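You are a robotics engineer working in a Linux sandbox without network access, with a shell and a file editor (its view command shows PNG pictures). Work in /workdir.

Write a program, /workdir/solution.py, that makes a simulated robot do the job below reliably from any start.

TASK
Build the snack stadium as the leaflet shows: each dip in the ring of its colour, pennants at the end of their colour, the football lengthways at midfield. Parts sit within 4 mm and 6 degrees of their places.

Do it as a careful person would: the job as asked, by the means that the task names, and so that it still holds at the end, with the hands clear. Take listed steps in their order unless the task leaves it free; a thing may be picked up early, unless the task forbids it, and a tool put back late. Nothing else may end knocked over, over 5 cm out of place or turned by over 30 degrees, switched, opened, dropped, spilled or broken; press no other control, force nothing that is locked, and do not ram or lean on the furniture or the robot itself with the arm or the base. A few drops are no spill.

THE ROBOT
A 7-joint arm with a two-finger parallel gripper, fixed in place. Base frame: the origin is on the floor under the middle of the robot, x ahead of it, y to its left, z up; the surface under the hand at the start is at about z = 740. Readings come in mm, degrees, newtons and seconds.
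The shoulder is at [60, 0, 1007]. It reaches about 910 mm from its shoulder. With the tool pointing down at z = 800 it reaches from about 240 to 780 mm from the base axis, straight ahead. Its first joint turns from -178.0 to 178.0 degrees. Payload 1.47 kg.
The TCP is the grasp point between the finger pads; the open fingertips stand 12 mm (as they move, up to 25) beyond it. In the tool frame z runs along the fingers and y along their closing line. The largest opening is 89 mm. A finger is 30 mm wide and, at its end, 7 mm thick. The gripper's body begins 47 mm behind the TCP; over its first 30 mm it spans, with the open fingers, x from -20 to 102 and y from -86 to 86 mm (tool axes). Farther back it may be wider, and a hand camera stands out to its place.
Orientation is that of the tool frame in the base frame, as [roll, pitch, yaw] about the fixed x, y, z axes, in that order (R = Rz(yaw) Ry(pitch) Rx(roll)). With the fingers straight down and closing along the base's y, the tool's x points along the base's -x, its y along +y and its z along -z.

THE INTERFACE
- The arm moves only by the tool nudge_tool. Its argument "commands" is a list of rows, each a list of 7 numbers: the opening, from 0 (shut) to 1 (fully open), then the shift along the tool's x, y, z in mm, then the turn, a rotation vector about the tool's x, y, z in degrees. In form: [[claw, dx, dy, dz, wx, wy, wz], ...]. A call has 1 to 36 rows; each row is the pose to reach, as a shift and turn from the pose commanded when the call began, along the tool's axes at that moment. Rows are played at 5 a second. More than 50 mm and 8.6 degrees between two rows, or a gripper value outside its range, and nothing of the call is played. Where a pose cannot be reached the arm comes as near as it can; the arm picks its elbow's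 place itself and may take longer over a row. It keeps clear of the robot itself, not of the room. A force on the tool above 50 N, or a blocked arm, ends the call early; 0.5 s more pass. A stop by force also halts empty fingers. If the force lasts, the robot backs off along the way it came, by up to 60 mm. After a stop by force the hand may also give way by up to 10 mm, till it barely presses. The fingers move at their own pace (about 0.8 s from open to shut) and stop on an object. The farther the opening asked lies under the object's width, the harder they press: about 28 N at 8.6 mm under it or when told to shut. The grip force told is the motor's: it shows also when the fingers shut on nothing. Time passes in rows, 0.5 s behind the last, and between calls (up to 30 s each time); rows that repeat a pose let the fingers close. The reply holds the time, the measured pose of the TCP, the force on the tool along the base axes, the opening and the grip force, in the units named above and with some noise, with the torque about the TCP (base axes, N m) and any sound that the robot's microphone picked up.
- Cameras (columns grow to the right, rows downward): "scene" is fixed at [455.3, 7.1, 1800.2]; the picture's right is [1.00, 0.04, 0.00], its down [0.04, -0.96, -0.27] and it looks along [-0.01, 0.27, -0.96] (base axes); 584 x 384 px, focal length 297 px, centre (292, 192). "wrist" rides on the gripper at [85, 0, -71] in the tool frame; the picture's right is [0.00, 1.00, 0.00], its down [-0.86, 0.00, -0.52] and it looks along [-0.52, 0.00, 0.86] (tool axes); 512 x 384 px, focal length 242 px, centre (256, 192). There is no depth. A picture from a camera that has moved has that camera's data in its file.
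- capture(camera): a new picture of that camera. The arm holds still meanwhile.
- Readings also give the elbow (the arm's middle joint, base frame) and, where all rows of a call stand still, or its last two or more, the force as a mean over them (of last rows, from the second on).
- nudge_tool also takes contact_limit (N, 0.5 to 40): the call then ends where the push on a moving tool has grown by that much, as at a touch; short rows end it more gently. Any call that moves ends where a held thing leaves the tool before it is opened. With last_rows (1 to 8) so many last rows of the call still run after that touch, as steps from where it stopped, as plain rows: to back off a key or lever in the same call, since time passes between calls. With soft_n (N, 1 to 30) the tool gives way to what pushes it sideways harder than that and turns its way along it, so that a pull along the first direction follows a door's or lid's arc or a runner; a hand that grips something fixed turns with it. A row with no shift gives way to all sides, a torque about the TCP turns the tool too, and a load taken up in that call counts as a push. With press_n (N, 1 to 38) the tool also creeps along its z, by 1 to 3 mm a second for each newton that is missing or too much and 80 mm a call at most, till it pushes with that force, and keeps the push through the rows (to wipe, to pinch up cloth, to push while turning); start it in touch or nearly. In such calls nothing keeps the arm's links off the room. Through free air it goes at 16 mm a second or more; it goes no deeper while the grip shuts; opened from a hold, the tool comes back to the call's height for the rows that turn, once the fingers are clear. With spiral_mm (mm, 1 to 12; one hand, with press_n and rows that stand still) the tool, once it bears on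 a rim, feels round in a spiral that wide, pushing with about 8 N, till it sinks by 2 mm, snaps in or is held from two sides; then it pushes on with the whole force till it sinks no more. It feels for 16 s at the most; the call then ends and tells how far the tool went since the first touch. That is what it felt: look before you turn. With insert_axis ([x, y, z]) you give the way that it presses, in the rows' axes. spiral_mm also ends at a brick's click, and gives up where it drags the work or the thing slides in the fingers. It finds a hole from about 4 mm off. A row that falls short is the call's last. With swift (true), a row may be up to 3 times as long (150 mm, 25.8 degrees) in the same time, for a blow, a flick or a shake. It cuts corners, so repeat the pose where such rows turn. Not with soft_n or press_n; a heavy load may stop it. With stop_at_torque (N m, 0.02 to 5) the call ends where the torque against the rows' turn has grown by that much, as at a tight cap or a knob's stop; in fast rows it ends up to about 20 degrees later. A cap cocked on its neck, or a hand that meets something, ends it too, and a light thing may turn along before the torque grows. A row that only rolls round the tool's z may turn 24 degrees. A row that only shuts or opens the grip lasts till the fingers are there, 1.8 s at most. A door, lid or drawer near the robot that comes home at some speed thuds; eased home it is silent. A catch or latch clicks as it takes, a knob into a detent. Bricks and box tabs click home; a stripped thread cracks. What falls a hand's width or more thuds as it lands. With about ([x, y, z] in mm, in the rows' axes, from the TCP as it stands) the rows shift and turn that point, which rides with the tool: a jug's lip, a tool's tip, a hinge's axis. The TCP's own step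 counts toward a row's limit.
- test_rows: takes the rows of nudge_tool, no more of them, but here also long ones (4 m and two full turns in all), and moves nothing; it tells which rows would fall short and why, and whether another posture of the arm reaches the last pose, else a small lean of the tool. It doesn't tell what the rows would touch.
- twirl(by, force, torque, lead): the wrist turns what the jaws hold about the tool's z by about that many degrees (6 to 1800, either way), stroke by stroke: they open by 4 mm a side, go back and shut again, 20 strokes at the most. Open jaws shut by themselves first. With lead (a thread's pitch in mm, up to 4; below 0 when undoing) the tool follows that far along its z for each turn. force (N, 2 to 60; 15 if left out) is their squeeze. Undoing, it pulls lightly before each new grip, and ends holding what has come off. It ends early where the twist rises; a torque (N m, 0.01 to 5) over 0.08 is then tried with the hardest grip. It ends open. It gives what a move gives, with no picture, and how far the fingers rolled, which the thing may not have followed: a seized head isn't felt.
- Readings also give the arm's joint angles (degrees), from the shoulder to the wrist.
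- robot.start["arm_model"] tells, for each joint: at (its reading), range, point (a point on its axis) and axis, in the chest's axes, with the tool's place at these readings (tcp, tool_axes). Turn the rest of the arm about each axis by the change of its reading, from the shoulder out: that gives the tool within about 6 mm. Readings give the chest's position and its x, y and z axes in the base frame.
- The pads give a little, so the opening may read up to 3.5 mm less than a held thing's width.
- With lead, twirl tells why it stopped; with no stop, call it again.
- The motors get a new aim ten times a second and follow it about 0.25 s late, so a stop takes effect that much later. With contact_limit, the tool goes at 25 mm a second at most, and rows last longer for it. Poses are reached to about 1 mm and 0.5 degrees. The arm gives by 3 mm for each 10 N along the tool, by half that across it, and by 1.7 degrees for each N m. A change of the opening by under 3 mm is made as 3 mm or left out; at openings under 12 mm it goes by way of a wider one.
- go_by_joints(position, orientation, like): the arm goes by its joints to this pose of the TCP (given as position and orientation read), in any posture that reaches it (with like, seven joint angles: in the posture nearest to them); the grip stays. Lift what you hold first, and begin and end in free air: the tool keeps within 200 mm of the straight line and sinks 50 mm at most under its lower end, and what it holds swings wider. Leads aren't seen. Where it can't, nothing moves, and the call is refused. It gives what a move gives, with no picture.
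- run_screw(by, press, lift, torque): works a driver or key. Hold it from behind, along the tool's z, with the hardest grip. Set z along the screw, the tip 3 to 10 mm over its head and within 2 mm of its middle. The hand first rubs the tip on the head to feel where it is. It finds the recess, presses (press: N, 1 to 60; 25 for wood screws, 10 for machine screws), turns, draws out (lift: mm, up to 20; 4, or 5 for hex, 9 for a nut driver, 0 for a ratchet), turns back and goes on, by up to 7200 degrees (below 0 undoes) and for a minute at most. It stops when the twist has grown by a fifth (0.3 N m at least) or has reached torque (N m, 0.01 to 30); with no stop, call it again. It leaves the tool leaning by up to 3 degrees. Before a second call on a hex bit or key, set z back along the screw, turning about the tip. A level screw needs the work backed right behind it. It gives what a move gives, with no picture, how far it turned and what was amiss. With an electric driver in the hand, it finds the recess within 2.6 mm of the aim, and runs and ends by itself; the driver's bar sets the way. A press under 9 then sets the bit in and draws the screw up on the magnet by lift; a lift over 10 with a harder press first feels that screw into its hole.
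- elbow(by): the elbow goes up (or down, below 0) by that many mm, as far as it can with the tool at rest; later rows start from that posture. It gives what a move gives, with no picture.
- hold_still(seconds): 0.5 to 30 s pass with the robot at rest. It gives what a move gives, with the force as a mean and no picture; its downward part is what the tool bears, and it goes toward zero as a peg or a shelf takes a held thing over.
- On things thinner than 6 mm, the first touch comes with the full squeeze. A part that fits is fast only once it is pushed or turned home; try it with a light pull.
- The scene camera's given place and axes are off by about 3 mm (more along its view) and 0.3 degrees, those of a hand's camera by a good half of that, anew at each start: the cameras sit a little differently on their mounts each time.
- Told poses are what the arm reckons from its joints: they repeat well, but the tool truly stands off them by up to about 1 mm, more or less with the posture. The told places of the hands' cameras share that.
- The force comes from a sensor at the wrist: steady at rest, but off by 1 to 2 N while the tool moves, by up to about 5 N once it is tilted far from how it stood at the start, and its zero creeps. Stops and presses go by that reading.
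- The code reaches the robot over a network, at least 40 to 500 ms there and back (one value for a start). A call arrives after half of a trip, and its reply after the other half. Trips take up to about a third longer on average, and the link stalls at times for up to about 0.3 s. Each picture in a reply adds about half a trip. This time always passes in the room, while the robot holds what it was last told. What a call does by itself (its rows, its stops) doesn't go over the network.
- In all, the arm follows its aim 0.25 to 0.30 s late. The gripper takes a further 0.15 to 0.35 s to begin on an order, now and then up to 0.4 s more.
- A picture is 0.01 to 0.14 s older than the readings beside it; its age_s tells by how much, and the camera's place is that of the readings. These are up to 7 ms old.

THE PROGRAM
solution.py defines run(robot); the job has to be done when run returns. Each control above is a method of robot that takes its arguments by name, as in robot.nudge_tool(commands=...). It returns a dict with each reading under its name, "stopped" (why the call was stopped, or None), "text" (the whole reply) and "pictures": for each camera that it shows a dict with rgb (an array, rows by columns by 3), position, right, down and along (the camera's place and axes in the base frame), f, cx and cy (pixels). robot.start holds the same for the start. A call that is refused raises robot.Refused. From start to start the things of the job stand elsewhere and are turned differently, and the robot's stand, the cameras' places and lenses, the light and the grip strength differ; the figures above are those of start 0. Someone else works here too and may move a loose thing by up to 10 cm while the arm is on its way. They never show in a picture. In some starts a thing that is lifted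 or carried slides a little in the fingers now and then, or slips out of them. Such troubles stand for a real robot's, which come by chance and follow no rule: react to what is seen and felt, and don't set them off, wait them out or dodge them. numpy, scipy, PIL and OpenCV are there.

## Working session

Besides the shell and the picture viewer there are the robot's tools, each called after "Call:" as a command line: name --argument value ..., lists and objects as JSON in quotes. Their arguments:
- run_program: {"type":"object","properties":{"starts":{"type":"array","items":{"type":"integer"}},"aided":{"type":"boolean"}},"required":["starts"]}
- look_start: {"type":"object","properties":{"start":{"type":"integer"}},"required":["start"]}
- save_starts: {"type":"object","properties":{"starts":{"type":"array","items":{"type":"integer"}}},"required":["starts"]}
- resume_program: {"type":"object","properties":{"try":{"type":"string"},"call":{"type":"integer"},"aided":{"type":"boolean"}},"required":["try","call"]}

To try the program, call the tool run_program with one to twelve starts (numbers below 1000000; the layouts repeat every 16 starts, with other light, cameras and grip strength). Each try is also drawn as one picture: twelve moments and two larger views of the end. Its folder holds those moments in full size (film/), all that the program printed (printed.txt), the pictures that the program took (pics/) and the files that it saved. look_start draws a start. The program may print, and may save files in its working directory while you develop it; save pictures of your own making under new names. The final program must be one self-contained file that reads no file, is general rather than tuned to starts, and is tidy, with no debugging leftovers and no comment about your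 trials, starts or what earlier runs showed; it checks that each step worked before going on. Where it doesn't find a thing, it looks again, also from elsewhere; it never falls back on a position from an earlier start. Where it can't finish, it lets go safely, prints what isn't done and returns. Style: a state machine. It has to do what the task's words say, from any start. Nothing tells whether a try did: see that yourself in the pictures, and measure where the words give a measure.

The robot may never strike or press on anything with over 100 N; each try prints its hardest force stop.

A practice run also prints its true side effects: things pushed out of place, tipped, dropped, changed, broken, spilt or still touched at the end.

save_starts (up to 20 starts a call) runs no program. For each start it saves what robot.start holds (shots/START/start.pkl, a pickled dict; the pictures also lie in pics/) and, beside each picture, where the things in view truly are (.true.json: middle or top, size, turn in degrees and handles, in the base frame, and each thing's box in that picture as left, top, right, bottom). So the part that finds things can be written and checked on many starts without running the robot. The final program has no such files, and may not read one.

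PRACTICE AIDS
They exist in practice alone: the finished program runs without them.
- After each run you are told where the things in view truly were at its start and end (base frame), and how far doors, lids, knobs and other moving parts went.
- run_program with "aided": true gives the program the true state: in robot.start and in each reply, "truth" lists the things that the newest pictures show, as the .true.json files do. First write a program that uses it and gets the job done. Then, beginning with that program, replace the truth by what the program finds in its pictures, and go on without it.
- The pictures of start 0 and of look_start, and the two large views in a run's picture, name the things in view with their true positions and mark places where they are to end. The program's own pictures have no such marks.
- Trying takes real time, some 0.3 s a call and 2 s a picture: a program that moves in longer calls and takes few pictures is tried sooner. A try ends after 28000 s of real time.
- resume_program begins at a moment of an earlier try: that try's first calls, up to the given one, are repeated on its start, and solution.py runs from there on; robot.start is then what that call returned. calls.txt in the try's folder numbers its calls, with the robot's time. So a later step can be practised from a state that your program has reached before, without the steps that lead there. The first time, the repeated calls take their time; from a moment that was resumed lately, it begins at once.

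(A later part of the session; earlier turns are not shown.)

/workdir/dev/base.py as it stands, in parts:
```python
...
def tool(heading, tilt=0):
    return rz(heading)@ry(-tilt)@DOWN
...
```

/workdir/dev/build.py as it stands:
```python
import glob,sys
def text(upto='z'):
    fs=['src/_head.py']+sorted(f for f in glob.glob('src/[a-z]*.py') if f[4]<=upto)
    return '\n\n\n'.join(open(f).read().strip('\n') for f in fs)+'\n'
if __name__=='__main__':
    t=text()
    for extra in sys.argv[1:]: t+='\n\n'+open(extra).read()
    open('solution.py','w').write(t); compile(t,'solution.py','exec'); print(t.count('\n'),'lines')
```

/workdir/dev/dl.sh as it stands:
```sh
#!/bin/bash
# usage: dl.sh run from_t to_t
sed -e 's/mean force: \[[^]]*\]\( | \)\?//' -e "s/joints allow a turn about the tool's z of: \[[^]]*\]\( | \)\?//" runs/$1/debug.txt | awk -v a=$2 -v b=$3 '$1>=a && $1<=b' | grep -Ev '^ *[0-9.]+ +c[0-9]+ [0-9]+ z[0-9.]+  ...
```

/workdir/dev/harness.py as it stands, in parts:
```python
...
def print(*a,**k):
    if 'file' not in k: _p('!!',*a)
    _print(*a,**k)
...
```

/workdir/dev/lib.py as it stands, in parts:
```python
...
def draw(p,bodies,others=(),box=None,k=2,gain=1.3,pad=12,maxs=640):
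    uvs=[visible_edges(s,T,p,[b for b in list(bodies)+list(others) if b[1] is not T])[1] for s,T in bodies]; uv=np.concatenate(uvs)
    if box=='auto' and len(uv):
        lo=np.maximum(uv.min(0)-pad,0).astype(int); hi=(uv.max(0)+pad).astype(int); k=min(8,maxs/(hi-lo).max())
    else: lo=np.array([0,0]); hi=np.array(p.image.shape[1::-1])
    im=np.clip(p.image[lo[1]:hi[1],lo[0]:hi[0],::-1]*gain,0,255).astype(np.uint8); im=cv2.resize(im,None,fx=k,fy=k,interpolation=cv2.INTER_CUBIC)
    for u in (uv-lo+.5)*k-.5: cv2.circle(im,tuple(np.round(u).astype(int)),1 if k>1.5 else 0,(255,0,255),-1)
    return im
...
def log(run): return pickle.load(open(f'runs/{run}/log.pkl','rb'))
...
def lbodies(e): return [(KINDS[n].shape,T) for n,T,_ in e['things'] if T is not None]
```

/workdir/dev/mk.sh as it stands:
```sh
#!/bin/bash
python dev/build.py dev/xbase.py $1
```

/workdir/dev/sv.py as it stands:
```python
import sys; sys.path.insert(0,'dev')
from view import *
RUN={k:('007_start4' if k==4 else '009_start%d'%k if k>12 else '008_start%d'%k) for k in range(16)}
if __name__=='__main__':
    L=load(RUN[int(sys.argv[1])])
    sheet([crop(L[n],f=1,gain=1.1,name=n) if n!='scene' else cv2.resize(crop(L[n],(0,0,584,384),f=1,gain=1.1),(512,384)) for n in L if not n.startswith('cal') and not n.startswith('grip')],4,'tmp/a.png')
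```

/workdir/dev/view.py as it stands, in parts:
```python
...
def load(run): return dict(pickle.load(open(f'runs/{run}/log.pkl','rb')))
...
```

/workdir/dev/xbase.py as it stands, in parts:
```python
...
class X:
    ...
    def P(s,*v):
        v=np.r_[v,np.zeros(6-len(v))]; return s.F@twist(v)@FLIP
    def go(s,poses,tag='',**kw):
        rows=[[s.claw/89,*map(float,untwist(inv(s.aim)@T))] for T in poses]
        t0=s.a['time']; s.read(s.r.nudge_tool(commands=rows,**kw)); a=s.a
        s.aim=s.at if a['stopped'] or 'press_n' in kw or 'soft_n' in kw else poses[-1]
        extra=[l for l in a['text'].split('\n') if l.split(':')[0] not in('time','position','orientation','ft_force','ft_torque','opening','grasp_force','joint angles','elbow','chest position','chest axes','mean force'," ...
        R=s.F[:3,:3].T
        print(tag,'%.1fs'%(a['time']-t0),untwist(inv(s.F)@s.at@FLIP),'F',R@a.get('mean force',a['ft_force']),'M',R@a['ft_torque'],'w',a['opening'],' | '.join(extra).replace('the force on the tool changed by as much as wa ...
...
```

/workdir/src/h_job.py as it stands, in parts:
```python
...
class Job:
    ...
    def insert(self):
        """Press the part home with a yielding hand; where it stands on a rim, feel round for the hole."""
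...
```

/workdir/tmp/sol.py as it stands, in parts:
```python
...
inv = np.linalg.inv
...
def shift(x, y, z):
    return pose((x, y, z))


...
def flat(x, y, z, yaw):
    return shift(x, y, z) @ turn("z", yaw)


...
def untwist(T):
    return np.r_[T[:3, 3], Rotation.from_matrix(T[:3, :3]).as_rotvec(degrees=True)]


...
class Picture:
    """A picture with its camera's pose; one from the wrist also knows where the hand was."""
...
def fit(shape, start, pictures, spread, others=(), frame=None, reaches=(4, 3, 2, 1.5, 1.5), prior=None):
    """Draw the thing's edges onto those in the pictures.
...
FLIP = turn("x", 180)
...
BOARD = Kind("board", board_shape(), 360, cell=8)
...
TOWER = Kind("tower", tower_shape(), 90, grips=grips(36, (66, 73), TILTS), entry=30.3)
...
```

```bash
cd /workdir && dev/dl.sh 015_start0 280 700 | grep -v ' pic \|fit board\|^ *[0-9.]* [A-Z]* call' | cut -c1-200; echo; dev/dl.sh 015_start2 165 200; echo;  dev/dl.sh 015_start3 250 280
```

```text
 284.5      fit goal post s0.77 p0.87 n213 [-0.57  0.42 -0.12 -0.04  0.02  0.53]
 287.5      fit goal post s0.74 p0.81 n211 [ 0.05 -0.17 -0.05  0.01  0.   -0.09]
 293.4      fit goal post s0.69 p0.56 n199 [-0.31 -0.65 -0.13  0.   -0.03 -0.25]
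 296.0    c128 4  z813.5 F[0.1, -0.3, 0.2] M[0.03, 0.01, 0.01] w12.2 g28 
 298.1    c129 5 co5 z843.4 F[0.1, 0.2, 0.0] M[-0.03, 0.02, 0.0] w11.5 g28 
 302.5      held s0.56 n152 [-0.62  0.15 -0.66  0.08 -0.09  0.23] 
 308.9      held s0.63 n149 [-0.17  0.18 -0.6   0.06 -0.85  0.14] 
 311.2    c135 6  [-0.26  0.55 14.85  0.24 -0.07 -0.23] F[ 0.07  0.07 -0.  ] M[-0.02  0.01 -0.  ] w11.5 g28 
 314.4    c136 12 pr8so1 [ 0.26 -0.03 -0.14 -0.16 -0.37  0.07] F[-0.43 -1.51  8.71] M[-0.01 -0.09 -0.01] w11.5 g28 
 316.9    c137 4  z825.3 F[-0.1, 0.0, 0.5] M[-0.01, -0.02, 0.0] w31.7 g0 
 320.1    c138 12  z906.6 F[-0.2, -0.1, 0.0] M[0.0, -0.02, 0.0] w31.7 g0 
 320.1      fit goal post s0.76 p0.73 n211 [ 0.35  0.33 -0.07 -0.11 -0.03 -0.12]
 320.1    placed goal post [ 0.35  0.33 -0.07 -0.11 -0.03 -0.12] OK
 320.1    the goal post at (-113, 0) on the board cost 3.8 grip 1.8 pick 1.9 place 0.1 open 32/32 at [-0.   -5.63 71.6 ] pick [ 23. 764. 812.  50.  -0. -28.] place [ 61. 456. 823. -16.  -0. -28.] cpu 
 325.1      fit goal post s0.86 p0.66 n183 [ 0.   -1.36  0.28 -0.01  0.    1.56]
 328.1      fit goal post s0.83 p0.66 n181 [ 0.06  0.34 -0.05 -0.01 -0.   -0.06]
 334.0      fit goal post s0.71 p0.29 n155 [-0.09 -0.05  0.07  0.01 -0.   -0.22]
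 336.5    c149 4  z812.2 F[-0.1, -0.3, 0.5] M[-0.01, -0.01, 0.0] w12.2 g28 
 338.6    c150 5 co5 z843.0 F[-0.2, -0.3, 0.1] M[0.01, -0.02, 0.0] w12.2 g28 
 344.9      held s0.50 n84 [-0.6   0.15 -0.09  0.   -1.11  0.  ] 
 351.3      held s0.71 n84 [-0.32  0.14 -0.37 -0.   -1.97  0.04] SLID
 353.7    c156 6  [ 0.4  -0.63 15.35 -0.37 -0.15 -0.09] F[ 0.14 -0.14  0.1 ] M[-0.01  0.01  0.02] w12.2 g28 
 356.8    c157 12 pr8so1 [ 0.39 -1.94 -1.08 -0.97  0.02 -0.09] F[ 0.77 -0.89 11.  ] M[-0.17 -0.04  0.02] w12.2 g28 
 359.2    c158 4  z823.7 F[-0.2, 0.0, 0.5] M[-0.04, 0.0, 0.0] w31.7 g0 
 362.5    c159 13  z911.2 F[-0.1, -0.2, 0.5] M[-0.01, 0.02, 0.01] w31.7 g0 
 362.5      fit goal post s0.80 p0.38 n178 [ 0.28  0.82  0.09 -0.07 -0.1   0.12]
 362.5    placed goal post [ 0.28  0.82  0.09 -0.07 -0.1   0.12] OK
 362.5    the football at (0, 0) on the board cost 3.2 grip 0.7 pick 1.1 place 1.4 open 63/63 at [ 0.  0. 32.] pick [ -1. 557. 771.  37.   0.  -0.] place [ 47. 444. 784.  89.  -0.  -0.] cpu 0.2
 369.5      fit football s1.00 p0.81 n56 [ 0.38 -0.13  0.11  0.    0.   -0.43]
 375.2      fit football s1.00 p0.57 n52 [-0.1  -0.11  0.17 -0.    0.    0.1 ]
 379.6      fit football s1.00 p0.44 n50 [-0.12  0.11  0.18  0.   -0.   -0.25]
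 382.1    c170 4  z771.7 F[-0.5, 0.0, 0.8] M[0.0, -0.06, 0.01] w43.2 g12 
 384.1    c171 5 co5 z800.9 F[-0.1, 0.0, -0.6] M[0.0, -0.03, 0.0] w43.2 g13 
 391.0      held s0.90 n49 [-1.4   0.03 -0.03 -0.69 -0.53  0.33] 
 398.0      held s0.81 n50 [-0.96  0.02 -0.25 -0.47 -0.85  0.21] 
 400.1    c177 4 co3 [ 0.34 -0.98 -0.18 -0.14 -0.15 -0.15] F[-0.07 -0.07  0.4 ] M[-0.01  0.    0.01] w43.2 g12 stopped in row 4: TOUCH
 401.5    c178 3  [-0.37 -0.41 -0.27 -0.14 -0.15 -0.15] F[0.14 0.28 0.5 ] M[-0.01 -0.01 -0.  ] w43.2 g13 
 403.4    c179 4  z783.5 F[0.1, 0.2, 0.0] M[-0.03, 0.01, 0.01] w63.4 g0 
 406.0    c180 9  z840.9 F[-0.1, 0.1, 0.1] M[-0.03, -0.02, 0.01] w63.4 g0 
 406.0      fit football s1.00 p0.79 n54 [-1.37 -0.97  0.13  0.01 -0.02 -0.66]
 406.0    placed football [-1.37 -0.97  0.13  0.01 -0.02 -0.66] OK
 406.0    the tower at (150, 110) on the board cost 0.8 grip 0.7 pick 0.1 place 0.1 open 56/56 at [ 0.  0. 73.] pick [ 72. 559. 813. -14.  -0.  -0.] place [ 31. 570. 825.  14.  -0.  -0.] cpu 3.0
 414.9      fit tower s0.86 p0.80 n321 [-2.99 -0.25 -0.4  -0.    0.05 -0.8 ]
 419.3      fit tower s0.75 p0.84 n317 [-0.13 -0.2  -0.1  -0.02 -0.01 -0.12]
 423.7      fit tower s0.77 p0.73 n309 [-1.17  0.31 -0.54  0.03  0.02  0.39]
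 426.3    c191 4  z812.7 F[0.1, 0.0, 0.1] M[-0.01, -0.01, 0.0] w35.8 g28 
 428.4    c192 5 co5 z842.4 F[0.1, -0.3, -0.5] M[0.03, 0.02, 0.0] w35.8 g28 
 434.0      held s0.72 n282 [-2.05  0.1   0.06  0.1   0.3  -0.12] 
 439.8      held s0.76 n283 [-0.87  0.12 -0.45  0.13 -0.57 -0.09] 
 442.1    c198 6  [-0.23  0.23 33.41 -0.07  0.06  0.01] F[-0.14 -0.14 -0.2 ] M[ 0.01 -0.01 -0.  ] w35.8 g28 
 446.6    c199 19 pr8so1 [-1.46 -0.21 -1.49 -0.27 -0.04 -0.09] F[-0.39 -0.14  6.8 ] M[ 0.07 -0.07 -0.  ] w35.8 g28 
 449.0    c200 4  z824.3 F[-0.1, 0.0, 0.2] M[0.0, -0.02, 0.0] w56.0 g0 
 451.6    c201 9  z871.9 F[0.1, -0.1, 0.1] M[0.0, 0.01, -0.01] w56.0 g0 
 451.6      fit tower s0.82 p0.75 n317 [-0.69  0.25 -0.59  0.2   0.26 -0.36]
 451.6    placed tower [-0.69  0.25 -0.59  0.2   0.26 -0.36] OK
 451.6    the tower at (-150, 110) on the board cost 0.8 grip 0.7 pick 0.1 place 0.1 open 56/56 at [ 0.  0. 73.] pick [ 81. 439. 812.  18.  -0.  -0.] place [ 62. 577. 825. -16.  -0.  -0.] cpu 1.8
 459.1      fit tower s0.35 p0.67 n327 [-2.6   2.16 -0.14 -0.04 -0.04 -0.43]
 463.4      fit tower s0.31 p0.58 n316 [-2.94  2.02 -0.11 -0.04  0.01 -0.94]
 467.8      fit tower s0.19 p0.52 n309 [-1.07  1.91 -0.09 -0.05  0.   -0.74]
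 483.2      fit tower s0.82 p0.83 n365 [ 0.89  0.44  0.01  0.05 -0.02 -2.18]
 483.2      fit tower s0.23 p0.54 n338 [ 0.04  0.73  0.   -0.    0.01 -1.7 ]
 483.2      fit tower s0.26 p0.51 n360 [ 0.87 -1.48 -0.04  0.   -0.   -2.55]
 483.2      fit tower s0.22 p0.55 n1158 [-0.78 -0.62 -0.03 -0.02 -0.   -0.02]
 483.2      fit tower s0.14 p0.40 n858 [ 0.46 -0.84 -0.04  0.01 -0.01 -6.63]
 483.2      fit tower s0.09 p0.59 n1141 [-0.8  -0.55  0.02  0.    0.   -0.37]
 483.2    lost [] cpu 0.8
 483.2    the tower at (-150, 110) on the board cost 0.8 grip 0.7 pick 0.1 place 0.1 open 56/56 at [ 0.  0. 73.] pick [ 81. 443. 812.  18.  -0.  -0.] place [ 62. 575. 825. -16.  -0.  -0.] cpu 1.7
 491.4      fit tower s0.93 p0.85 n321 [-0.11 -0.96 -0.28 -0.05  0.    0.14]
 495.3      fit tower s0.79 p0.76 n316 [-0.09  0.03 -0.06 -0.01 -0.03 -0.03]
 499.6      fit tower s0.76 p0.68 n309 [-0.24 -0.73 -0.16  0.03  0.08  0.38]
 502.2    c228 4  z811.7 F[0.0, 0.0, 0.1] M[0.0, -0.01, 0.0] w35.8 g28 
 504.2    c229 5 co5 z841.2 F[0.1, 0.2, -0.5] M[-0.04, 0.01, 0.0] w35.8 g28 
 509.0      held s0.70 n283 [ 0.04  0.14 -0.81  0.1  -0.4  -0.07] 
 514.8      held s0.71 n283 [-0.25  0.12 -0.51  0.14 -0.25 -0.1 ] 
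 517.1    c235 6  [ 0.23  0.3  33.6  -0.13  0.04  0.18] F[ 0.07  0.07 -0.4 ] M[-0.01  0.    0.  ] w35.8 g28 
 521.7    c236 19 pr8so1 [-2.15  0.02 -1.69 -0.24  0.24 -0.02] F[-0.47  0.64  5.6 ] M[-0.04 -0.06  0.01] w35.8 g28 
 524.2    c237 4  z823.5 F[0.1, -0.3, 0.1] M[0.05, 0.02, 0.0] w56.0 g0 
 526.8    c238 9  z873.1 F[0.1, -0.1, 0.1] M[0.02, 0.0, 0.0] w56.0 g0 
 526.8      fit tower s0.81 p0.84 n317 [-0.4   0.33 -0.55 -0.04  0.17 -0.09]
 526.8    placed tower [-0.4   0.33 -0.55 -0.04  0.17 -0.09] OK
 526.8    the tower at (150, -110) on the board cost 1.4 grip 1.3 pick 0.0 place 0.1 open 56/56 at [-2.08 -0.   72.82] pick [ 64. 679. 813.   4.  -0. -10.] place [ 23. 358. 823.  23.   0. -10.] cpu 0.
 531.3      fit tower s0.73 p0.82 n331 [-1.25  0.8  -0.32 -0.05  0.03 -2.05]
 535.6      fit tower s0.69 p0.75 n321 [-0.48 -0.02 -0.18 -0.01  0.03  0.22]
 540.2      fit tower s0.61 p0.55 n315 [ 0.05 -0.28 -0.37 -0.01 -0.03  0.36]
 542.8    c249 4  z813.5 F[-0.4, 0.5, 1.4] M[0.02, -0.05, 0.0] w35.8 g28 
 544.8    c250 5 co5 z842.6 F[0.0, -0.2, -0.5] M[0.03, -0.01, -0.01] w35.8 g28 
 551.0      held s0.65 n285 [-1.77  0.1   0.4  -0.01 -0.75  0.  ] SLID
 556.7      held s0.72 n281 [-0.41  0.07  0.3   0.01  0.27  0.06] 
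 559.1    c256 6  [ 0.8   0.43 33.07  0.19 -0.43 -0.04] F[-0.07 -0.21 -0.3 ] M[ 0.01 -0.01  0.02] w35.8 g28 
 563.6    c257 19 pr8so1 [ 0.8  -0.19 30.26  0.1   0.27 -0.26] F[1.24 0.92 6.39] M[ 0.08 -0.06  0.01] w35.8 g28 
 569.2    c258 10 pr10sp4 [-2.59 -0.07 -0.12 -0.2   1.17  0.29] F[-0.7   0.43  1.6 ] M[-0.01  0.01  0.01] w35.8 g28 the tool went since the first touch: [-1.6, -1.4, -30.2] | stopped in row 10: it san
 571.3    c259 4  z824.9 F[-0.2, -0.3, 0.2] M[0.03, -0.03, 0.0] w56.0 g0 
 573.9    c260 9  z880.0 F[-0.2, -0.1, -0.1] M[0.0, -0.03, 0.0] w56.0 g0 
 573.9      fit tower s0.70 p0.83 n325 [-0.64  0.15 -0.16  0.04  0.22  0.53]
 573.9    placed tower [-0.64  0.15 -0.16  0.04  0.22  0.53] OK
 573.9    the tower at (-150, -110) on the board cost 1.5 grip 1.3 pick 0.1 place 0.1 open 56/56 at [-2.08 -0.   72.82] pick [ 50. 690. 813. -29.   0. -10.] place [ 71. 369. 824. -26.   0. -10.] cpu 0
 579.9      fit tower s0.83 p0.73 n331 [ 0.7   0.07 -0.57  0.01  0.07 -0.86]
 584.2      fit tower s0.61 p0.53 n321 [ 0.29  0.29 -0.03  0.05 -0.04  0.73]
 588.6      fit tower s0.51 p0.25 n315 [ 0.04  0.03 -0.46 -0.01 -0.04 -0.44]
 591.2    c271 4  z813.2 F[0.3, -0.1, 0.3] M[0.02, 0.04, 0.0] w35.8 g28 
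 593.2    c272 5 co5 z843.6 F[0.2, 0.1, -0.6] M[-0.03, 0.02, 0.0] w35.8 g28 
 598.7      held s0.57 n278 [-2.45  0.07  0.18 -0.07 -0.53  0.01] SLID
 604.4      held s0.72 n279 [-0.34  0.1   0.28 -0.07  0.03  0.07] 
 606.7    c278 6  [ 0.29 -0.07 33.13 -0.46 -0.15  0.01] F[-0.14  0.   -0.2 ] M[ 0.01 -0.01  0.01] w35.8 g28 
 611.3    c279 19 pr8so1 [-1.5  -0.07  0.04  0.03  0.05  0.  ] F[-0.17  0.21  7.5 ] M[-0.12  0.08  0.01] w35.8 g28 
 613.6    c280 4  z825.0 F[0.0, -0.2, 0.2] M[0.01, 0.0, 0.01] w56.0 g0 
 616.2    c281 9  z875.7 F[-0.1, 0.1, 0.1] M[-0.03, -0.01, 0.0] w56.0 g0 
 616.2      fit tower s0.71 p0.81 n325 [-0.53 -0.21 -0.26  0.07  0.19  0.64]
 616.2    placed tower [-0.53 -0.21 -0.26  0.07  0.19  0.64] OK
 616.2    the short wall at (150, 0) on the board cost 8.0 grip 2.0 pick 1.0 place 5.1 open 20/26 at [11.89 -0.   61.59] pick [ 86. 675. 809. -45.   0. -15.] place [ 28. 475. 813.  17.  -0. -15.] cpu 
 623.1      fit short wall s1.00 p0.87 n173 [-2.22 -1.37 -0.1   0.   -0.01  0.14]
 627.5      fit short wall s0.87 p0.82 n158 [-0.61 -0.15  0.02 -0.    0.01  0.13]
 631.9      fit short wall s0.95 p0.67 n121 [ 0.15  0.2  -0.12 -0.    0.01 -0.22]
 634.5    c292 4  z809.6 F[0.0, -0.4, 0.1] M[-0.03, 0.04, 0.03] w6.1 g27 
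 636.5    c293 5 co5 z839.5 F[0.0, -0.1, -0.5] M[0.01, -0.01, 0.01] w6.1 g27 
 643.5      held s0.70 n80 [-1.18 -0.03  1.24 -0.02 -1.01  0.24] SLID
 643.5      fit tower s0.00 p0.82 n0 [ 0. -0.  0.  0. -0.  0.]
 643.5      fit tower s0.64 p0.75 n135 [ 0.56  0.23 -0.01 -0.04  0.04  0.25]
 647.5      held s0.69 n80 [ 0.11  0.06  0.07 -0.   -0.23 -0.03] 
 647.5      fit tower s0.67 p0.77 n9 [ 0.16  0.01 -0.05 -0.    0.02 -0.06]
 647.5      fit tower s0.70 p0.67 n136 [ 0.   -0.04 -0.02 -0.01 -0.03  0.16]
 647.5 !! Not done: the long wall at (0, 110) on the board
 647.5 !! Not done: the long wall at (0, -110) on the board
 647.5 !! Not done: the short wall at (150, 0) on the board
 647.5 !! Not done: the short wall at (-150, 0) on the board
 647.5 !! Not done: the scoreboard at (0, 110) on the board
 647.5 !! Not done: the blue pennant at (-150, 110) on the board
 647.5 !! Not done: the orange pennant at (150, 110) on the board
 647.5 !! Not done: the orange pennant at (150, -110) on the board
 647.5 !! Not done: the blue pennant at (-150, -110) on the board

 165.2 ALIGN call 62
 165.2    pic 25 call 63
 165.2      held s0.51 n163 [ 1.67  0.02 -1.88  0.55  3.16 -0.  ] SLID
 165.2      fit board s0.97 p0.82 n399 [-1.44 -0.04 -0.05  0.04  0.01  0.04]
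 171.7    pic 26 call 66
 171.7      held s0.47 n163 [-0.52 -0.04  0.37  0.4   1.06 -0.  ] 
 171.7      fit board s0.97 p0.77 n212 [-0.13 -0.04  0.11  0.03 -0.01  0.03]
 171.7 INSERT call 66
 173.7    c67 5 co4 [ 1.22  0.29  6.27 -0.12 -0.05 -0.08] F[0.33 0.97 0.4 ] M[ 0.01 -0.04 -0.02] w49.3 g18 stopped in row 5: TOUCH
 175.0    c68 3  [ 0.51  0.16  6.68 -0.12 -0.15 -0.08] F[1.78 1.28 0.9 ] M[ 0.03 -0.06 -0.01] w49.3 g18 
 176.4    c69 3 co5.9 [ 0.19 -0.21 20.68 -0.22 -0.05 -0.07] F[-0.22  0.01 -0.8 ] M[ 0.   -0.04 -0.01] w49.3 g19 
 176.4 ALIGN call 69
 176.4    pic 27 call 70
 176.4      held s0.43 n163 [-0.6  -0.05  0.21  0.07  0.28 -0.  ] 
 176.4      fit board s0.97 p0.72 n218 [ 0.08  0.14 -0.16  0.02 -0.01  0.03]
 179.1    pic 28 call 73
 179.1      held s0.45 n163 [-0.55 -0.05  0.24  0.29  0.06 -0.  ] 
 179.1      fit board s0.94 p0.70 n212 [ 0.14 -0.13  0.1  -0.03  0.01 -0.04]
 179.1 INSERT call 73
 181.1    c74 5 co4 [ 0.72  0.33  6.31  0.08 -0.17 -0.08] F[-0.64  0.48  1.  ] M[-0.04 -0.01 -0.03] w49.3 g18 stopped in row 5: TOUCH
 182.4    c75 3  [ 0.62  0.34  6.21 -0.12 -0.07 -0.07] F[ 0.21  0.57 -0.  ] M[ 0.01 -0.02 -0.02] w49.3 g19 
 183.8    c76 3 co5.0 [-0.08  0.32 21.2   0.18  0.33 -0.18] F[-0.31  0.06 -0.7 ] M[-0.   -0.04 -0.02] w49.3 g18 
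 183.8 ALIGN call 76
 183.8    pic 29 call 77
 183.8      held s0.51 n162 [-1.88  0.06  2.34 -0.6  -0.23  0.  ] SLID
 183.8      fit board s0.98 p0.75 n221 [-0.16 -0.11  0.01  0.02  0.01  0.02]
 186.5    pic 30 call 80
 186.5      held s0.47 n162 [-0.54 -0.02  0.93  0.55 -1.05  0.  ] 
 186.5      fit board s0.96 p0.72 n226 [ 0.26  0.09  0.19 -0.02 -0.   -0.01]
 186.5 INSERT call 80
 188.7    c81 5 co4 [0.78 0.63 2.27 0.18 0.16 0.01] F[ 0.3   0.52 -0.  ] M[ 0.03 -0.03 -0.02] w49.3 g18 stopped in row 5: TOUCH
 190.0    c82 3  [0.28 0.91 2.67 0.28 0.06 0.01] F[1.07 2.27 0.4 ] M[ 0.06 -0.07 -0.  ] w49.3 g18 
 191.6    c83 4 co5.4 [-0.28  0.32 21.37  0.18  0.16  0.01] F[-0.31  0.06 -0.7 ] M[-0.02 -0.05  0.  ] w49.3 g19 
 191.6 !! Not done: the red dip at (-62, 74) on the board
 191.6 !! Not done: the green dip at (62, 74) on the board
 191.6 !! Not done: the yellow dip at (-62, -74) on the board
 191.6 !! Not done: the white dip at (62, -74) on the board
 191.6 !! Not done: the goal post at (-113, 0) on the board
 191.6 !! Not done: the goal post at (113, 0) on the board
 191.6 !! Not done: the football at (0, 0) on the board
 191.6 !! Not done: the tower at (-150, 110) on the board
 191.6 !! Not done: the tower at (150, 110) on the board
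 191.6 !! Not done: the tower at (150, -110) on the board
 191.6 !! Not done: the tower at (-150, -110) on the board
 191.6 !! Not done: the long wall at (0, 110) on the board
 191.6 !! Not done: the long wall at (0, -110) on the board
 191.6 !! Not done: the short wall at (150, 0) on the board
 191.6 !! Not done: the short wall at (-150, 0) on the board
 191.6 !! Not done: the scoreboard at (0, 110) on the board
 191.6 !! Not done: the blue pennant at (-150, 110) on the board
 191.6 !! Not done: the orange pennant at (150, 110) on the board
 191.6 !! Not done: the orange pennant at (150, -110) on the board
 191.6 !! Not done: the blue pennant at (-150, -110) on the board

 252.2    pic 38 call 108
 252.2      held s0.52 n162 [ 1.46 -0.1  -1.41  0.22  1.07 -0.  ] SLID
 252.2      fit board s0.94 p0.77 n278 [ 0.24  0.04  0.19  0.07 -0.04 -0.03]
 252.2 INSERT call 108
 254.2    c109 6 co4 [ 2.53  0.34  7.62  0.36 -0.74 -0.03] F[ 2.54  0.21 -0.11] M[-0.02  0.03  0.01] w48.8 g18 stopped in row 6: TOUCH
 255.5    c110 3  [ 1.91  0.34  7.78 -0.04 -0.34  0.08] F[1.86 1.78 0.39] M[ 0.06 -0.05 -0.01] w48.8 g18 
 256.8    c111 3 co5.4 [-0.26  0.19 21.33 -0.14  0.36 -0.02] F[ 0.36 -0.02 -1.1 ] M[-0.01  0.05 -0.  ] w48.8 g17 
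 256.8 ALIGN call 111
 256.8    pic 39 call 112
 256.8      held s0.53 n162 [ 0.24 -0.11 -0.19  0.34  0.21 -0.  ] 
 256.8      fit board s0.95 p0.82 n304 [ 0.17 -0.23 -0.11 -0.08 -0.05  0.02]
 259.4    pic 40 call 115
 259.4      held s0.52 n162 [ 0.25 -0.1  -0.29  0.39  0.05 -0.  ] 
 259.4      fit board s0.96 p0.82 n304 [-0.23  0.15  0.31  0.02 -0.02  0.  ]
 259.4 INSERT call 115
 261.2    c116 5 co4 [-0.52 -0.44  7.37 -0.09  0.38 -0.04] F[ 0.48  0.17 -0.2 ] M[-0.    0.07 -0.01] w48.8 g18 stopped in row 5: TOUCH
 262.5    c117 3  [-0.47 -0.52  7.37 -0.09  0.38 -0.04] F[ 0.34  0.2  -0.5 ] M[-0.    0.08 -0.01] w48.8 g18 
 263.8    c118 3 co5.0 [-0.07  0.37 21.48 -0.09  0.28 -0.04] F[ 0.03  0.13 -1.4 ] M[-0.04  0.   -0.01] w48.8 g18 
 263.8 ALIGN call 118
 263.8    pic 41 call 119
 263.8      held s0.55 n162 [ 0.4  -0.1  -0.65  0.5  -1.78 -0.  ] 
 263.8      fit board s0.95 p0.77 n299 [ 0.37  0.02  0.06  0.01  0.06 -0.04]
 266.4    pic 42 call 122
 266.4      held s0.50 n162 [ 0.24 -0.09 -0.61  0.41 -2.13 -0.  ] 
 266.4      fit board s0.92 p0.81 n306 [-0.69 -0.02 -0.2  -0.   -0.05  0.02]
 266.4 INSERT call 122
 268.3    c123 6 co4 [ 0.3  -0.1   7.34 -0.2  -0.21 -0.01] F[ 0.94 -0.03  0.4 ] M[-0.04  0.    0.  ] w48.8 g18 stopped in row 5: TOUCH
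 269.6    c124 3  [ 0.23 -0.04  7.34 -0.1  -0.11 -0.01] F[0.93 0.2  0.2 ] M[-0.02  0.03 -0.  ] w48.8 g17 
 270.9    c125 3 co5.2 [ 0.58  0.62 21.03 -0.1  -0.11 -0.11] F[ 0.27 -0.07 -1.3 ] M[ 0.    0.06 -0.01] w48.8 g18 
 270.9 !! Not done: the red dip at (-62, 74) on the board
 270.9 !! Not done: the green dip at (62, 74) on the board
 270.9 !! Not done: the goal post at (-113, 0) on the board
 270.9 !! Not done: the goal post at (113, 0) on the board
 270.9 !! Not done: the football at (0, 0) on the board
 270.9 !! Not done: the tower at (-150, 110) on the board
 270.9 !! Not done: the tower at (150, 110) on the board
 270.9 !! Not done: the tower at (150, -110) on the board
 270.9 !! Not done: the tower at (-150, -110) on the board
 270.9 !! Not done: the long wall at (0, 110) on the board
 270.9 !! Not done: the long wall at (0, -110) on the board
 270.9 !! Not done: the short wall at (150, 0) on the board
 270.9 !! Not done: the short wall at (-150, 0) on the board
 270.9 !! Not done: the scoreboard at (0, 110) on the board
 270.9 !! Not done: the blue pennant at (-150, 110) on the board
 270.9 !! Not done: the orange pennant at (150, 110) on the board
 270.9 !! Not done: the orange pennant at (150, -110) on the board
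 270.9 !! Not done: the blue pennant at (-150, -110) on the board
```

```bash
cd /workdir && cat > tmp/x1.py <<'E'
import pickle
def run(robot):
    x=X(robot); out=[]
    def shot(tag):
        x.go([x.aim]*4,tag); a=robot.capture(camera='wrist'); out.append((tag,a['pictures']['wrist'],a.get('truth'),a['position'],a['joint angles']))
    shot('start')
    x.go([x.P(-2.5,0,-5),x.P(-2.5,0,-9)]+[x.P(-2.5,0,-9)]*3,'pre'); shot('pre')
    x.go([x.aim]*20,'press',press_n=3,soft_n=1); shot('home')
    for d in (3,10,10,20,30,30,-30,-30):
        x.go([shift(0,0,d*k/4)@x.aim for k in range(1,5)],'up'); shot('up')
    pickle.dump(out,open('x.pkl','wb'))
E
dev/mk.sh tmp/x1.py
```

```text
1451 lines
```

Call:
resume_program --try "011_start0" --call 210 --aided true

```text
start 0: the program crashed; ended at 463 s after 2 calls; force stops 0; side effects: st tower1 is still touched; picture: runs/016_start0/film.png
truly, at the start (base frame, mm): stadium field middle [363.0, 322.0, 761.0], turned -45.0 degrees; corner tower middle [128.0, 437.0, 778.0], turned -80.0 degrees; corner tower middle [226.0, 529.0, 778.0], turned -32.0 degrees; corner tower middle [502.0, 532.0, 778.0], turned 21.0 degrees; corner tower middle [356.0, 610.0, 778.0], turned -23.0 degrees; long stadium wall middle [174.0, 572.0, 777.0], turned 41.0 degrees; long stadium wall middle [148.0, 602.0, 777.0], turned 41.0 degrees; short stadium wall middle [121.0, 632.0, 777.0], turned 41.0 degrees; short stadium wall middle [95.0, 662.0, 777.0], turned 41.0 degrees; salsa dip middle [512.0, 170.0, 758.0], turned -45.0 degrees; guacamole dip middle [463.0, 105.0, 758.0], turned -74.0 degrees; queso dip middle [604.0, 77.0, 758.0], turned -42.0 degrees; sour cream dip middle [508.0, 19.0, 758.0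], turned -41.0 degrees; goal post middle [765.0, 302.0, 792.0], turned -16.0 degrees; goal post middle [617.0, 332.0, 792.0], turned -180.0 degrees; scoreboard middle [617.0, 151.0, 767.0], turned 131.0 degrees
truly, at the end (base frame, mm): stadium field middle [363.0, 323.0, 761.0], turned -45.0 degrees; corner tower middle [128.0, 437.0, 778.0], turned -80.0 degrees; corner tower middle [550.0, 298.0, 833.0], turned -45.0 degrees; corner tower middle [502.0, 532.0, 778.0], turned 21.0 degrees; corner tower middle [356.0, 610.0, 778.0], turned -23.0 degrees; long stadium wall middle [174.0, 572.0, 777.0], turned 41.0 degrees; long stadium wall middle [148.0, 602.0, 777.0], turned 41.0 degrees; short stadium wall middle [121.0, 632.0, 777.0], turned 41.0 degrees; short stadium wall middle [95.0, 662.0, 777.0], turned 41.0 degrees; salsa dip middle [371.0, 420.0, 770.0], turned 46.0 degrees; guacamole dip middle [460.0, 332.0, 770.0], turned -43.0 degrees; queso dip middle [267.0, 313.0, 770.0], turned -26.0 degrees; sour cream dip middle [355.0, 227.0, 770.0], turned -10.0 degrees; goal post middle [283.0, 402.0, 804.0], turned -44.0 degrees; goal post middle [444.0, 243.0, 804.0], turned 136.0 degrees; scoreboard middle [617.0, 151.0, 767.0], turned 131.0 degrees
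start 1.7s [-0. -0.  0.  0.  0.  0.] F [-0.15 -0.03 -0.3 ] M [-0.01  0.    0.  ] w 35.8 
Traceback (most recent call last):
  File "solution.py", line 1446, in run
    shot('start')
    ~~~~^^^^^^^^^
  File "solution.py", line 1445, in shot
    x.go([x.aim]*4,tag); a=robot.capture(camera='wrist'); out.append((tag,a['pictures']['wrist'],a.get('truth'),a['position'],a['joint angles']))
                                                                                                                ~^^^^^^^^^^^^
KeyError: 'position'
```

```bash
cd /workdir && sed -i "s/a\['position'\],a\['joint angles'\]))/x.at,x.a['joint angles']))/" tmp/x1.py && dev/mk.sh tmp/x1.py
cat > tmp/a3.py <<'E'
import sys; sys.path.insert(0,'dev')
from lib import *
L=log('011_start0'); e=L[62]; out=pickle.load(open(sys.argv[1],'rb'))
B=e['things'][0][1]; held=e['held']; others=[b for k,b in enumerate(lbodies(e)) if k and k!=e['cur']]
for tag,shot,truth,at,q in out:
    p=Picture(shot,e['mount'],Picture(shot).camera@inv(e['told']),35.8)
    fh=fit(TOWER.shape,p.tool@held,[p],(3,3,3,3,3,3),frame=p.tool)
    fb=fit(BOARD.shape,B,[p],(5,5,5,2,2,2),others+[(TOWER.shape,fh.at)],reaches=(5,3,2,1.5,1.5))
    S=fb.at@flat(150,110,12,90); S0=B@flat(150,110,12,90)
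    print(tag,'rel',untwist(inv(S)@fh.at),'seat',untwist(inv(S0)@S),'tool',untwist(inv(S0)@p.tool@FLIP),[t['centre'] for t in truth if 'tower' in t['name'] and t['centre'][0]>540])
E
```

```text
1451 lines
```

Call:
resume_program --try "011_start0" --call 210 --aided true

```text
start 0: the program ran to its end; ended at 500 s after 32 calls; force stops 0; side effects: st tower1 is still touched; picture: runs/017_start0/film.png
truly, at the start (base frame, mm): stadium field middle [363.0, 322.0, 761.0], turned -45.0 degrees; corner tower middle [128.0, 437.0, 778.0], turned -80.0 degrees; corner tower middle [226.0, 529.0, 778.0], turned -32.0 degrees; corner tower middle [502.0, 532.0, 778.0], turned 21.0 degrees; corner tower middle [356.0, 610.0, 778.0], turned -23.0 degrees; long stadium wall middle [174.0, 572.0, 777.0], turned 41.0 degrees; long stadium wall middle [148.0, 602.0, 777.0], turned 41.0 degrees; short stadium wall middle [121.0, 632.0, 777.0], turned 41.0 degrees; short stadium wall middle [95.0, 662.0, 777.0], turned 41.0 degrees; salsa dip middle [512.0, 170.0, 758.0], turned -45.0 degrees; guacamole dip middle [463.0, 105.0, 758.0], turned -74.0 degrees; queso dip middle [604.0, 77.0, 758.0], turned -42.0 degrees; sour cream dip middle [508.0, 19.0, 758.0], turned -41.0 degrees; goal post middle [765.0, 302.0, 792.0], turned -16.0 degrees; goal post middle [617.0, 332.0, 792.0], turned -180.0 degrees; scoreboard middle [617.0, 151.0, 767.0], turned 131.0 degrees
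truly, at the end (base frame, mm): stadium field middle [363.0, 323.0, 761.0], turned -45.0 degrees; corner tower middle [128.0, 437.0, 778.0], turned -80.0 degrees; corner tower middle [548.0, 296.0, 848.0], turned -45.0 degrees; corner tower middle [502.0, 532.0, 778.0], turned 21.0 degrees; corner tower middle [356.0, 610.0, 778.0], turned -23.0 degrees; long stadium wall middle [174.0, 572.0, 777.0], turned 41.0 degrees; long stadium wall middle [148.0, 602.0, 777.0], turned 41.0 degrees; short stadium wall middle [121.0, 632.0, 777.0], turned 41.0 degrees; short stadium wall middle [95.0, 662.0, 777.0], turned 41.0 degrees; salsa dip middle [371.0, 420.0, 770.0], turned 46.0 degrees; guacamole dip middle [460.0, 332.0, 770.0], turned -43.0 degrees; queso dip middle [267.0, 313.0, 770.0], turned -26.0 degrees; sour cream dip middle [355.0, 227.0, 770.0], turned -10.0 degrees; goal post middle [283.0, 402.0, 804.0], turned -44.0 degrees; goal post middle [444.0, 243.0, 804.0], turned 136.0 degrees; scoreboard middle [617.0, 151.0, 767.0], turned 131.0 degrees
start 1.7s [-0. -0.  0.  0.  0.  0.] F [-0.15 -0.03 -0.29] M [ 0.01 -0.04 -0.  ] w 35.8 
pre 2.0s [-2.63  1.02 -9.07  0.    0.    0.  ] F [-0.07 -0.11 -0.23] M [ 0.04  0.02 -0.  ] w 35.8 
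pre 1.6s [-2.56  1.09 -8.97  0.    0.    0.  ] F [-0.06 -0.06 -0.21] M [ 0.02 -0.05 -0.  ] w 35.8 
press 5.0s [ -3.18   0.85 -27.57   0.     0.5    0.  ] F [-0.59  0.03  0.43] M [-0.01  0.    0.  ] w 35.8 
home 1.6s [ -3.11   0.77 -27.47   0.     0.5    0.  ] F [-0.12 -0.03 -0.24] M [-0.01  0.01  0.01] w 35.8 
up 1.8s [ -3.22   0.77 -24.17   0.     0.5    0.  ] F [-0.01 -0.14 -0.6 ] M [0. 0. 0.] w 35.8 
up 1.6s [ -3.29   0.84 -24.27   0.     0.5    0.  ] F [-0.07 -0.09 -0.49] M [ 0.01  0.01 -0.  ] w 35.8 
up 1.8s [ -3.54   0.47 -14.36   0.     0.5    0.  ] F [-0.22  0.07 -0.5 ] M [-0.03 -0.03  0.  ] w 35.8 
up 1.6s [ -3.54   0.47 -14.66   0.     0.5    0.  ] F [-0.11 -0.06 -0.45] M [-0.01  0.01  0.  ] w 35.8 
up 1.8s [-3.01  0.45 -4.27  0.    0.5   0.  ] F [-0.22  0.07 -0.4 ] M [-0.01 -0.03 -0.01] w 35.8 
up 1.6s [-3.16  0.45 -4.47  0.    0.5   0.  ] F [-0.07 -0.01 -0.46] M [-0.04 -0.01  0.  ] w 35.8 
up 1.8s [-2.94  0.84 15.93  0.    0.5   0.  ] F [-0.08 -0.21 -0.5 ] M [ 0.01 -0.   -0.01] w 35.8 
up 1.6s [-3.01  0.77 15.53  0.    0.5   0.  ] F [-0.03 -0.03 -0.38] M [-0.   -0.01 -0.  ] w 35.8 
up 1.9s [-2.13  0.57 46.23  0.    0.4   0.  ] F [-0.07  0.07 -0.4 ] M [-0.01 -0.01  0.  ] w 35.8 
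up 1.5s [-2.35  0.51 45.73  0.    0.5   0.  ] F [-0.07  0.04 -0.34] M [-0.01 -0.01  0.  ] w 35.8 
up 1.8s [-1.74  0.73 76.42  0.    0.5   0.  ] F [ 0.2 -0.5 -0.4] M [ 0.06  0.03 -0.  ] w 35.8 
up 1.6s [-1.74  0.73 75.92  0.    0.5   0.  ] F [-0.03 -0.1  -0.45] M [0.   0.01 0.  ] w 35.8 
up 1.8s [-2.49  0.08 45.73  0.    0.5   0.  ] F [ 0.07  0.07 -0.3 ] M [-0.02  0.01  0.01] w 35.8 
up 1.6s [-2.56  0.15 45.93  0.    0.5   0.  ] F [ 0.01  0.   -0.34] M [-0.02 -0.01  0.01] w 35.8 
up 1.8s [-3.44  1.06 15.04  0.    0.5   0.  ] F [-0.07  0.07 -0.3 ] M [-0.01 -0.01  0.  ] w 35.8 
up 1.6s [-2.73  0.49 15.63  0.    0.5   0.  ] F [-0.04 -0.03 -0.38] M [ 0.05  0.01 -0.  ] w 35.8
```

```bash
cd /workdir && python tmp/a3.py runs/017_start0/x.pkl
```

```text
start rel [ 2.28 -0.6  42.78  0.19 -0.37  0.07] seat [-0.59  0.35 -0.71  0.01  0.1   0.02] tool [  2.68  -0.14 115.11  -0.04  -0.75   0.17] [[550.0, 298.0, 833.0]]
pre rel [-0.03  0.33 32.79  0.15 -0.24  0.08] seat [-0.34 -0.02  0.14  0.01 -0.09 -0.01] tool [  0.44   0.46 105.97  -0.05  -0.78   0.15] [[548.0, 297.0, 823.0]]
home rel [-1.76 -0.18 14.22  0.06  0.44  0.25] seat [ 0.3   0.35  0.67  0.04 -0.2   0.04] tool [ 0.11  0.36 87.94  0.01 -0.26  0.13] [[548.0, 296.0, 805.0]]
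up rel [-2.39 -0.08 15.56  0.23  0.66  0.15] seat [ 0.45  0.32  2.06 -0.09 -0.39  0.02] tool [-0.4   0.43 90.67  0.02 -0.24  0.13] [[547.0, 296.0, 808.0]]
up rel [-1.71 -0.01 27.36  0.11  0.28  0.19] seat [-0.37  0.1   0.05  0.02 -0.04 -0.01] tool [ -0.51   0.26 100.44   0.    -0.25   0.13] [[547.0, 295.0, 818.0]]
up rel [-1.97 -0.42 36.98  0.18  0.4   0.14] seat [ 0.01  0.51  0.6  -0.05 -0.17  0.05] tool [ -0.48   0.3  110.62   0.02  -0.27   0.12] [[548.0, 295.0, 828.0]]
up rel [-2.1   0.07 56.79  0.08  0.52  0.24] seat [ 0.24  0.46  0.68  0.   -0.28 -0.  ] tool [ -0.52   0.76 130.53   0.01  -0.26   0.13] [[547.0, 295.0, 848.0]]
up rel [-1.35 -0.19 87.14  0.18  0.33  0.26] seat [ 0.05 -0.18  0.49 -0.05 -0.07 -0.01] tool [  0.22  -0.1  160.73   0.02  -0.26   0.14] [[548.0, 296.0, 878.0]]
up rel [ -0.99   0.47 118.22  -0.02   0.42   0.31] seat [-0.17  0.   -0.47  0.09 -0.09 -0.03] tool [  0.31   0.52 190.77   0.02  -0.24   0.14] [[548.0, 296.0, 908.0]]
up rel [-1.82 -0.68 86.59  0.26  0.44  0.26] seat [ 0.41  0.15  1.1  -0.18 -0.15 -0.  ] tool [  0.    -0.02 160.74   0.01  -0.25   0.13] [[548.0, 295.0, 878.0]]
up rel [-1.8  -0.4  56.16  0.14  0.6   0.22] seat [ 0.27  0.18  1.31 -0.07 -0.34  0.03] tool [ -0.19   0.1  130.55   0.    -0.25   0.15] [[548.0, 296.0, 848.0]]
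```

```bash
cd /workdir && cat > tmp/a4.py <<'E'
import sys; sys.path.insert(0,'dev')
from lib import *
L=log('011_start0'); e=L[62]; out=pickle.load(open('runs/017_start0/x.pkl','rb'))
B=e['things'][0][1]; held=e['held']; others=[b for k,b in enumerate(lbodies(e)) if k and k!=e['cur']]
ims=[]
for tag,shot,truth,at,q in out[2:3]:
    p=Picture(shot,e['mount'],Picture(shot).camera@inv(e['told']),35.8)
    fb=fit(BOARD.shape,B,[p],(5,5,.3,.1,.1,2),others+[(TOWER.shape,p.tool@held)],reaches=(5,3,2,1.5,1.5))
    T=fb.at@flat(150,110,12+14.9,90)
    p.image=np.asarray(shot['rgb'],np.float32); p.image=255*(p.image/255)**.6
    ims.append(draw(p,[(TOWER.shape,T)],box='auto',gain=1.1,maxs=1100))
cv2.imwrite('tmp/o.png',ims[0])
E
python tmp/a4.py
```

```text
(no output)
```

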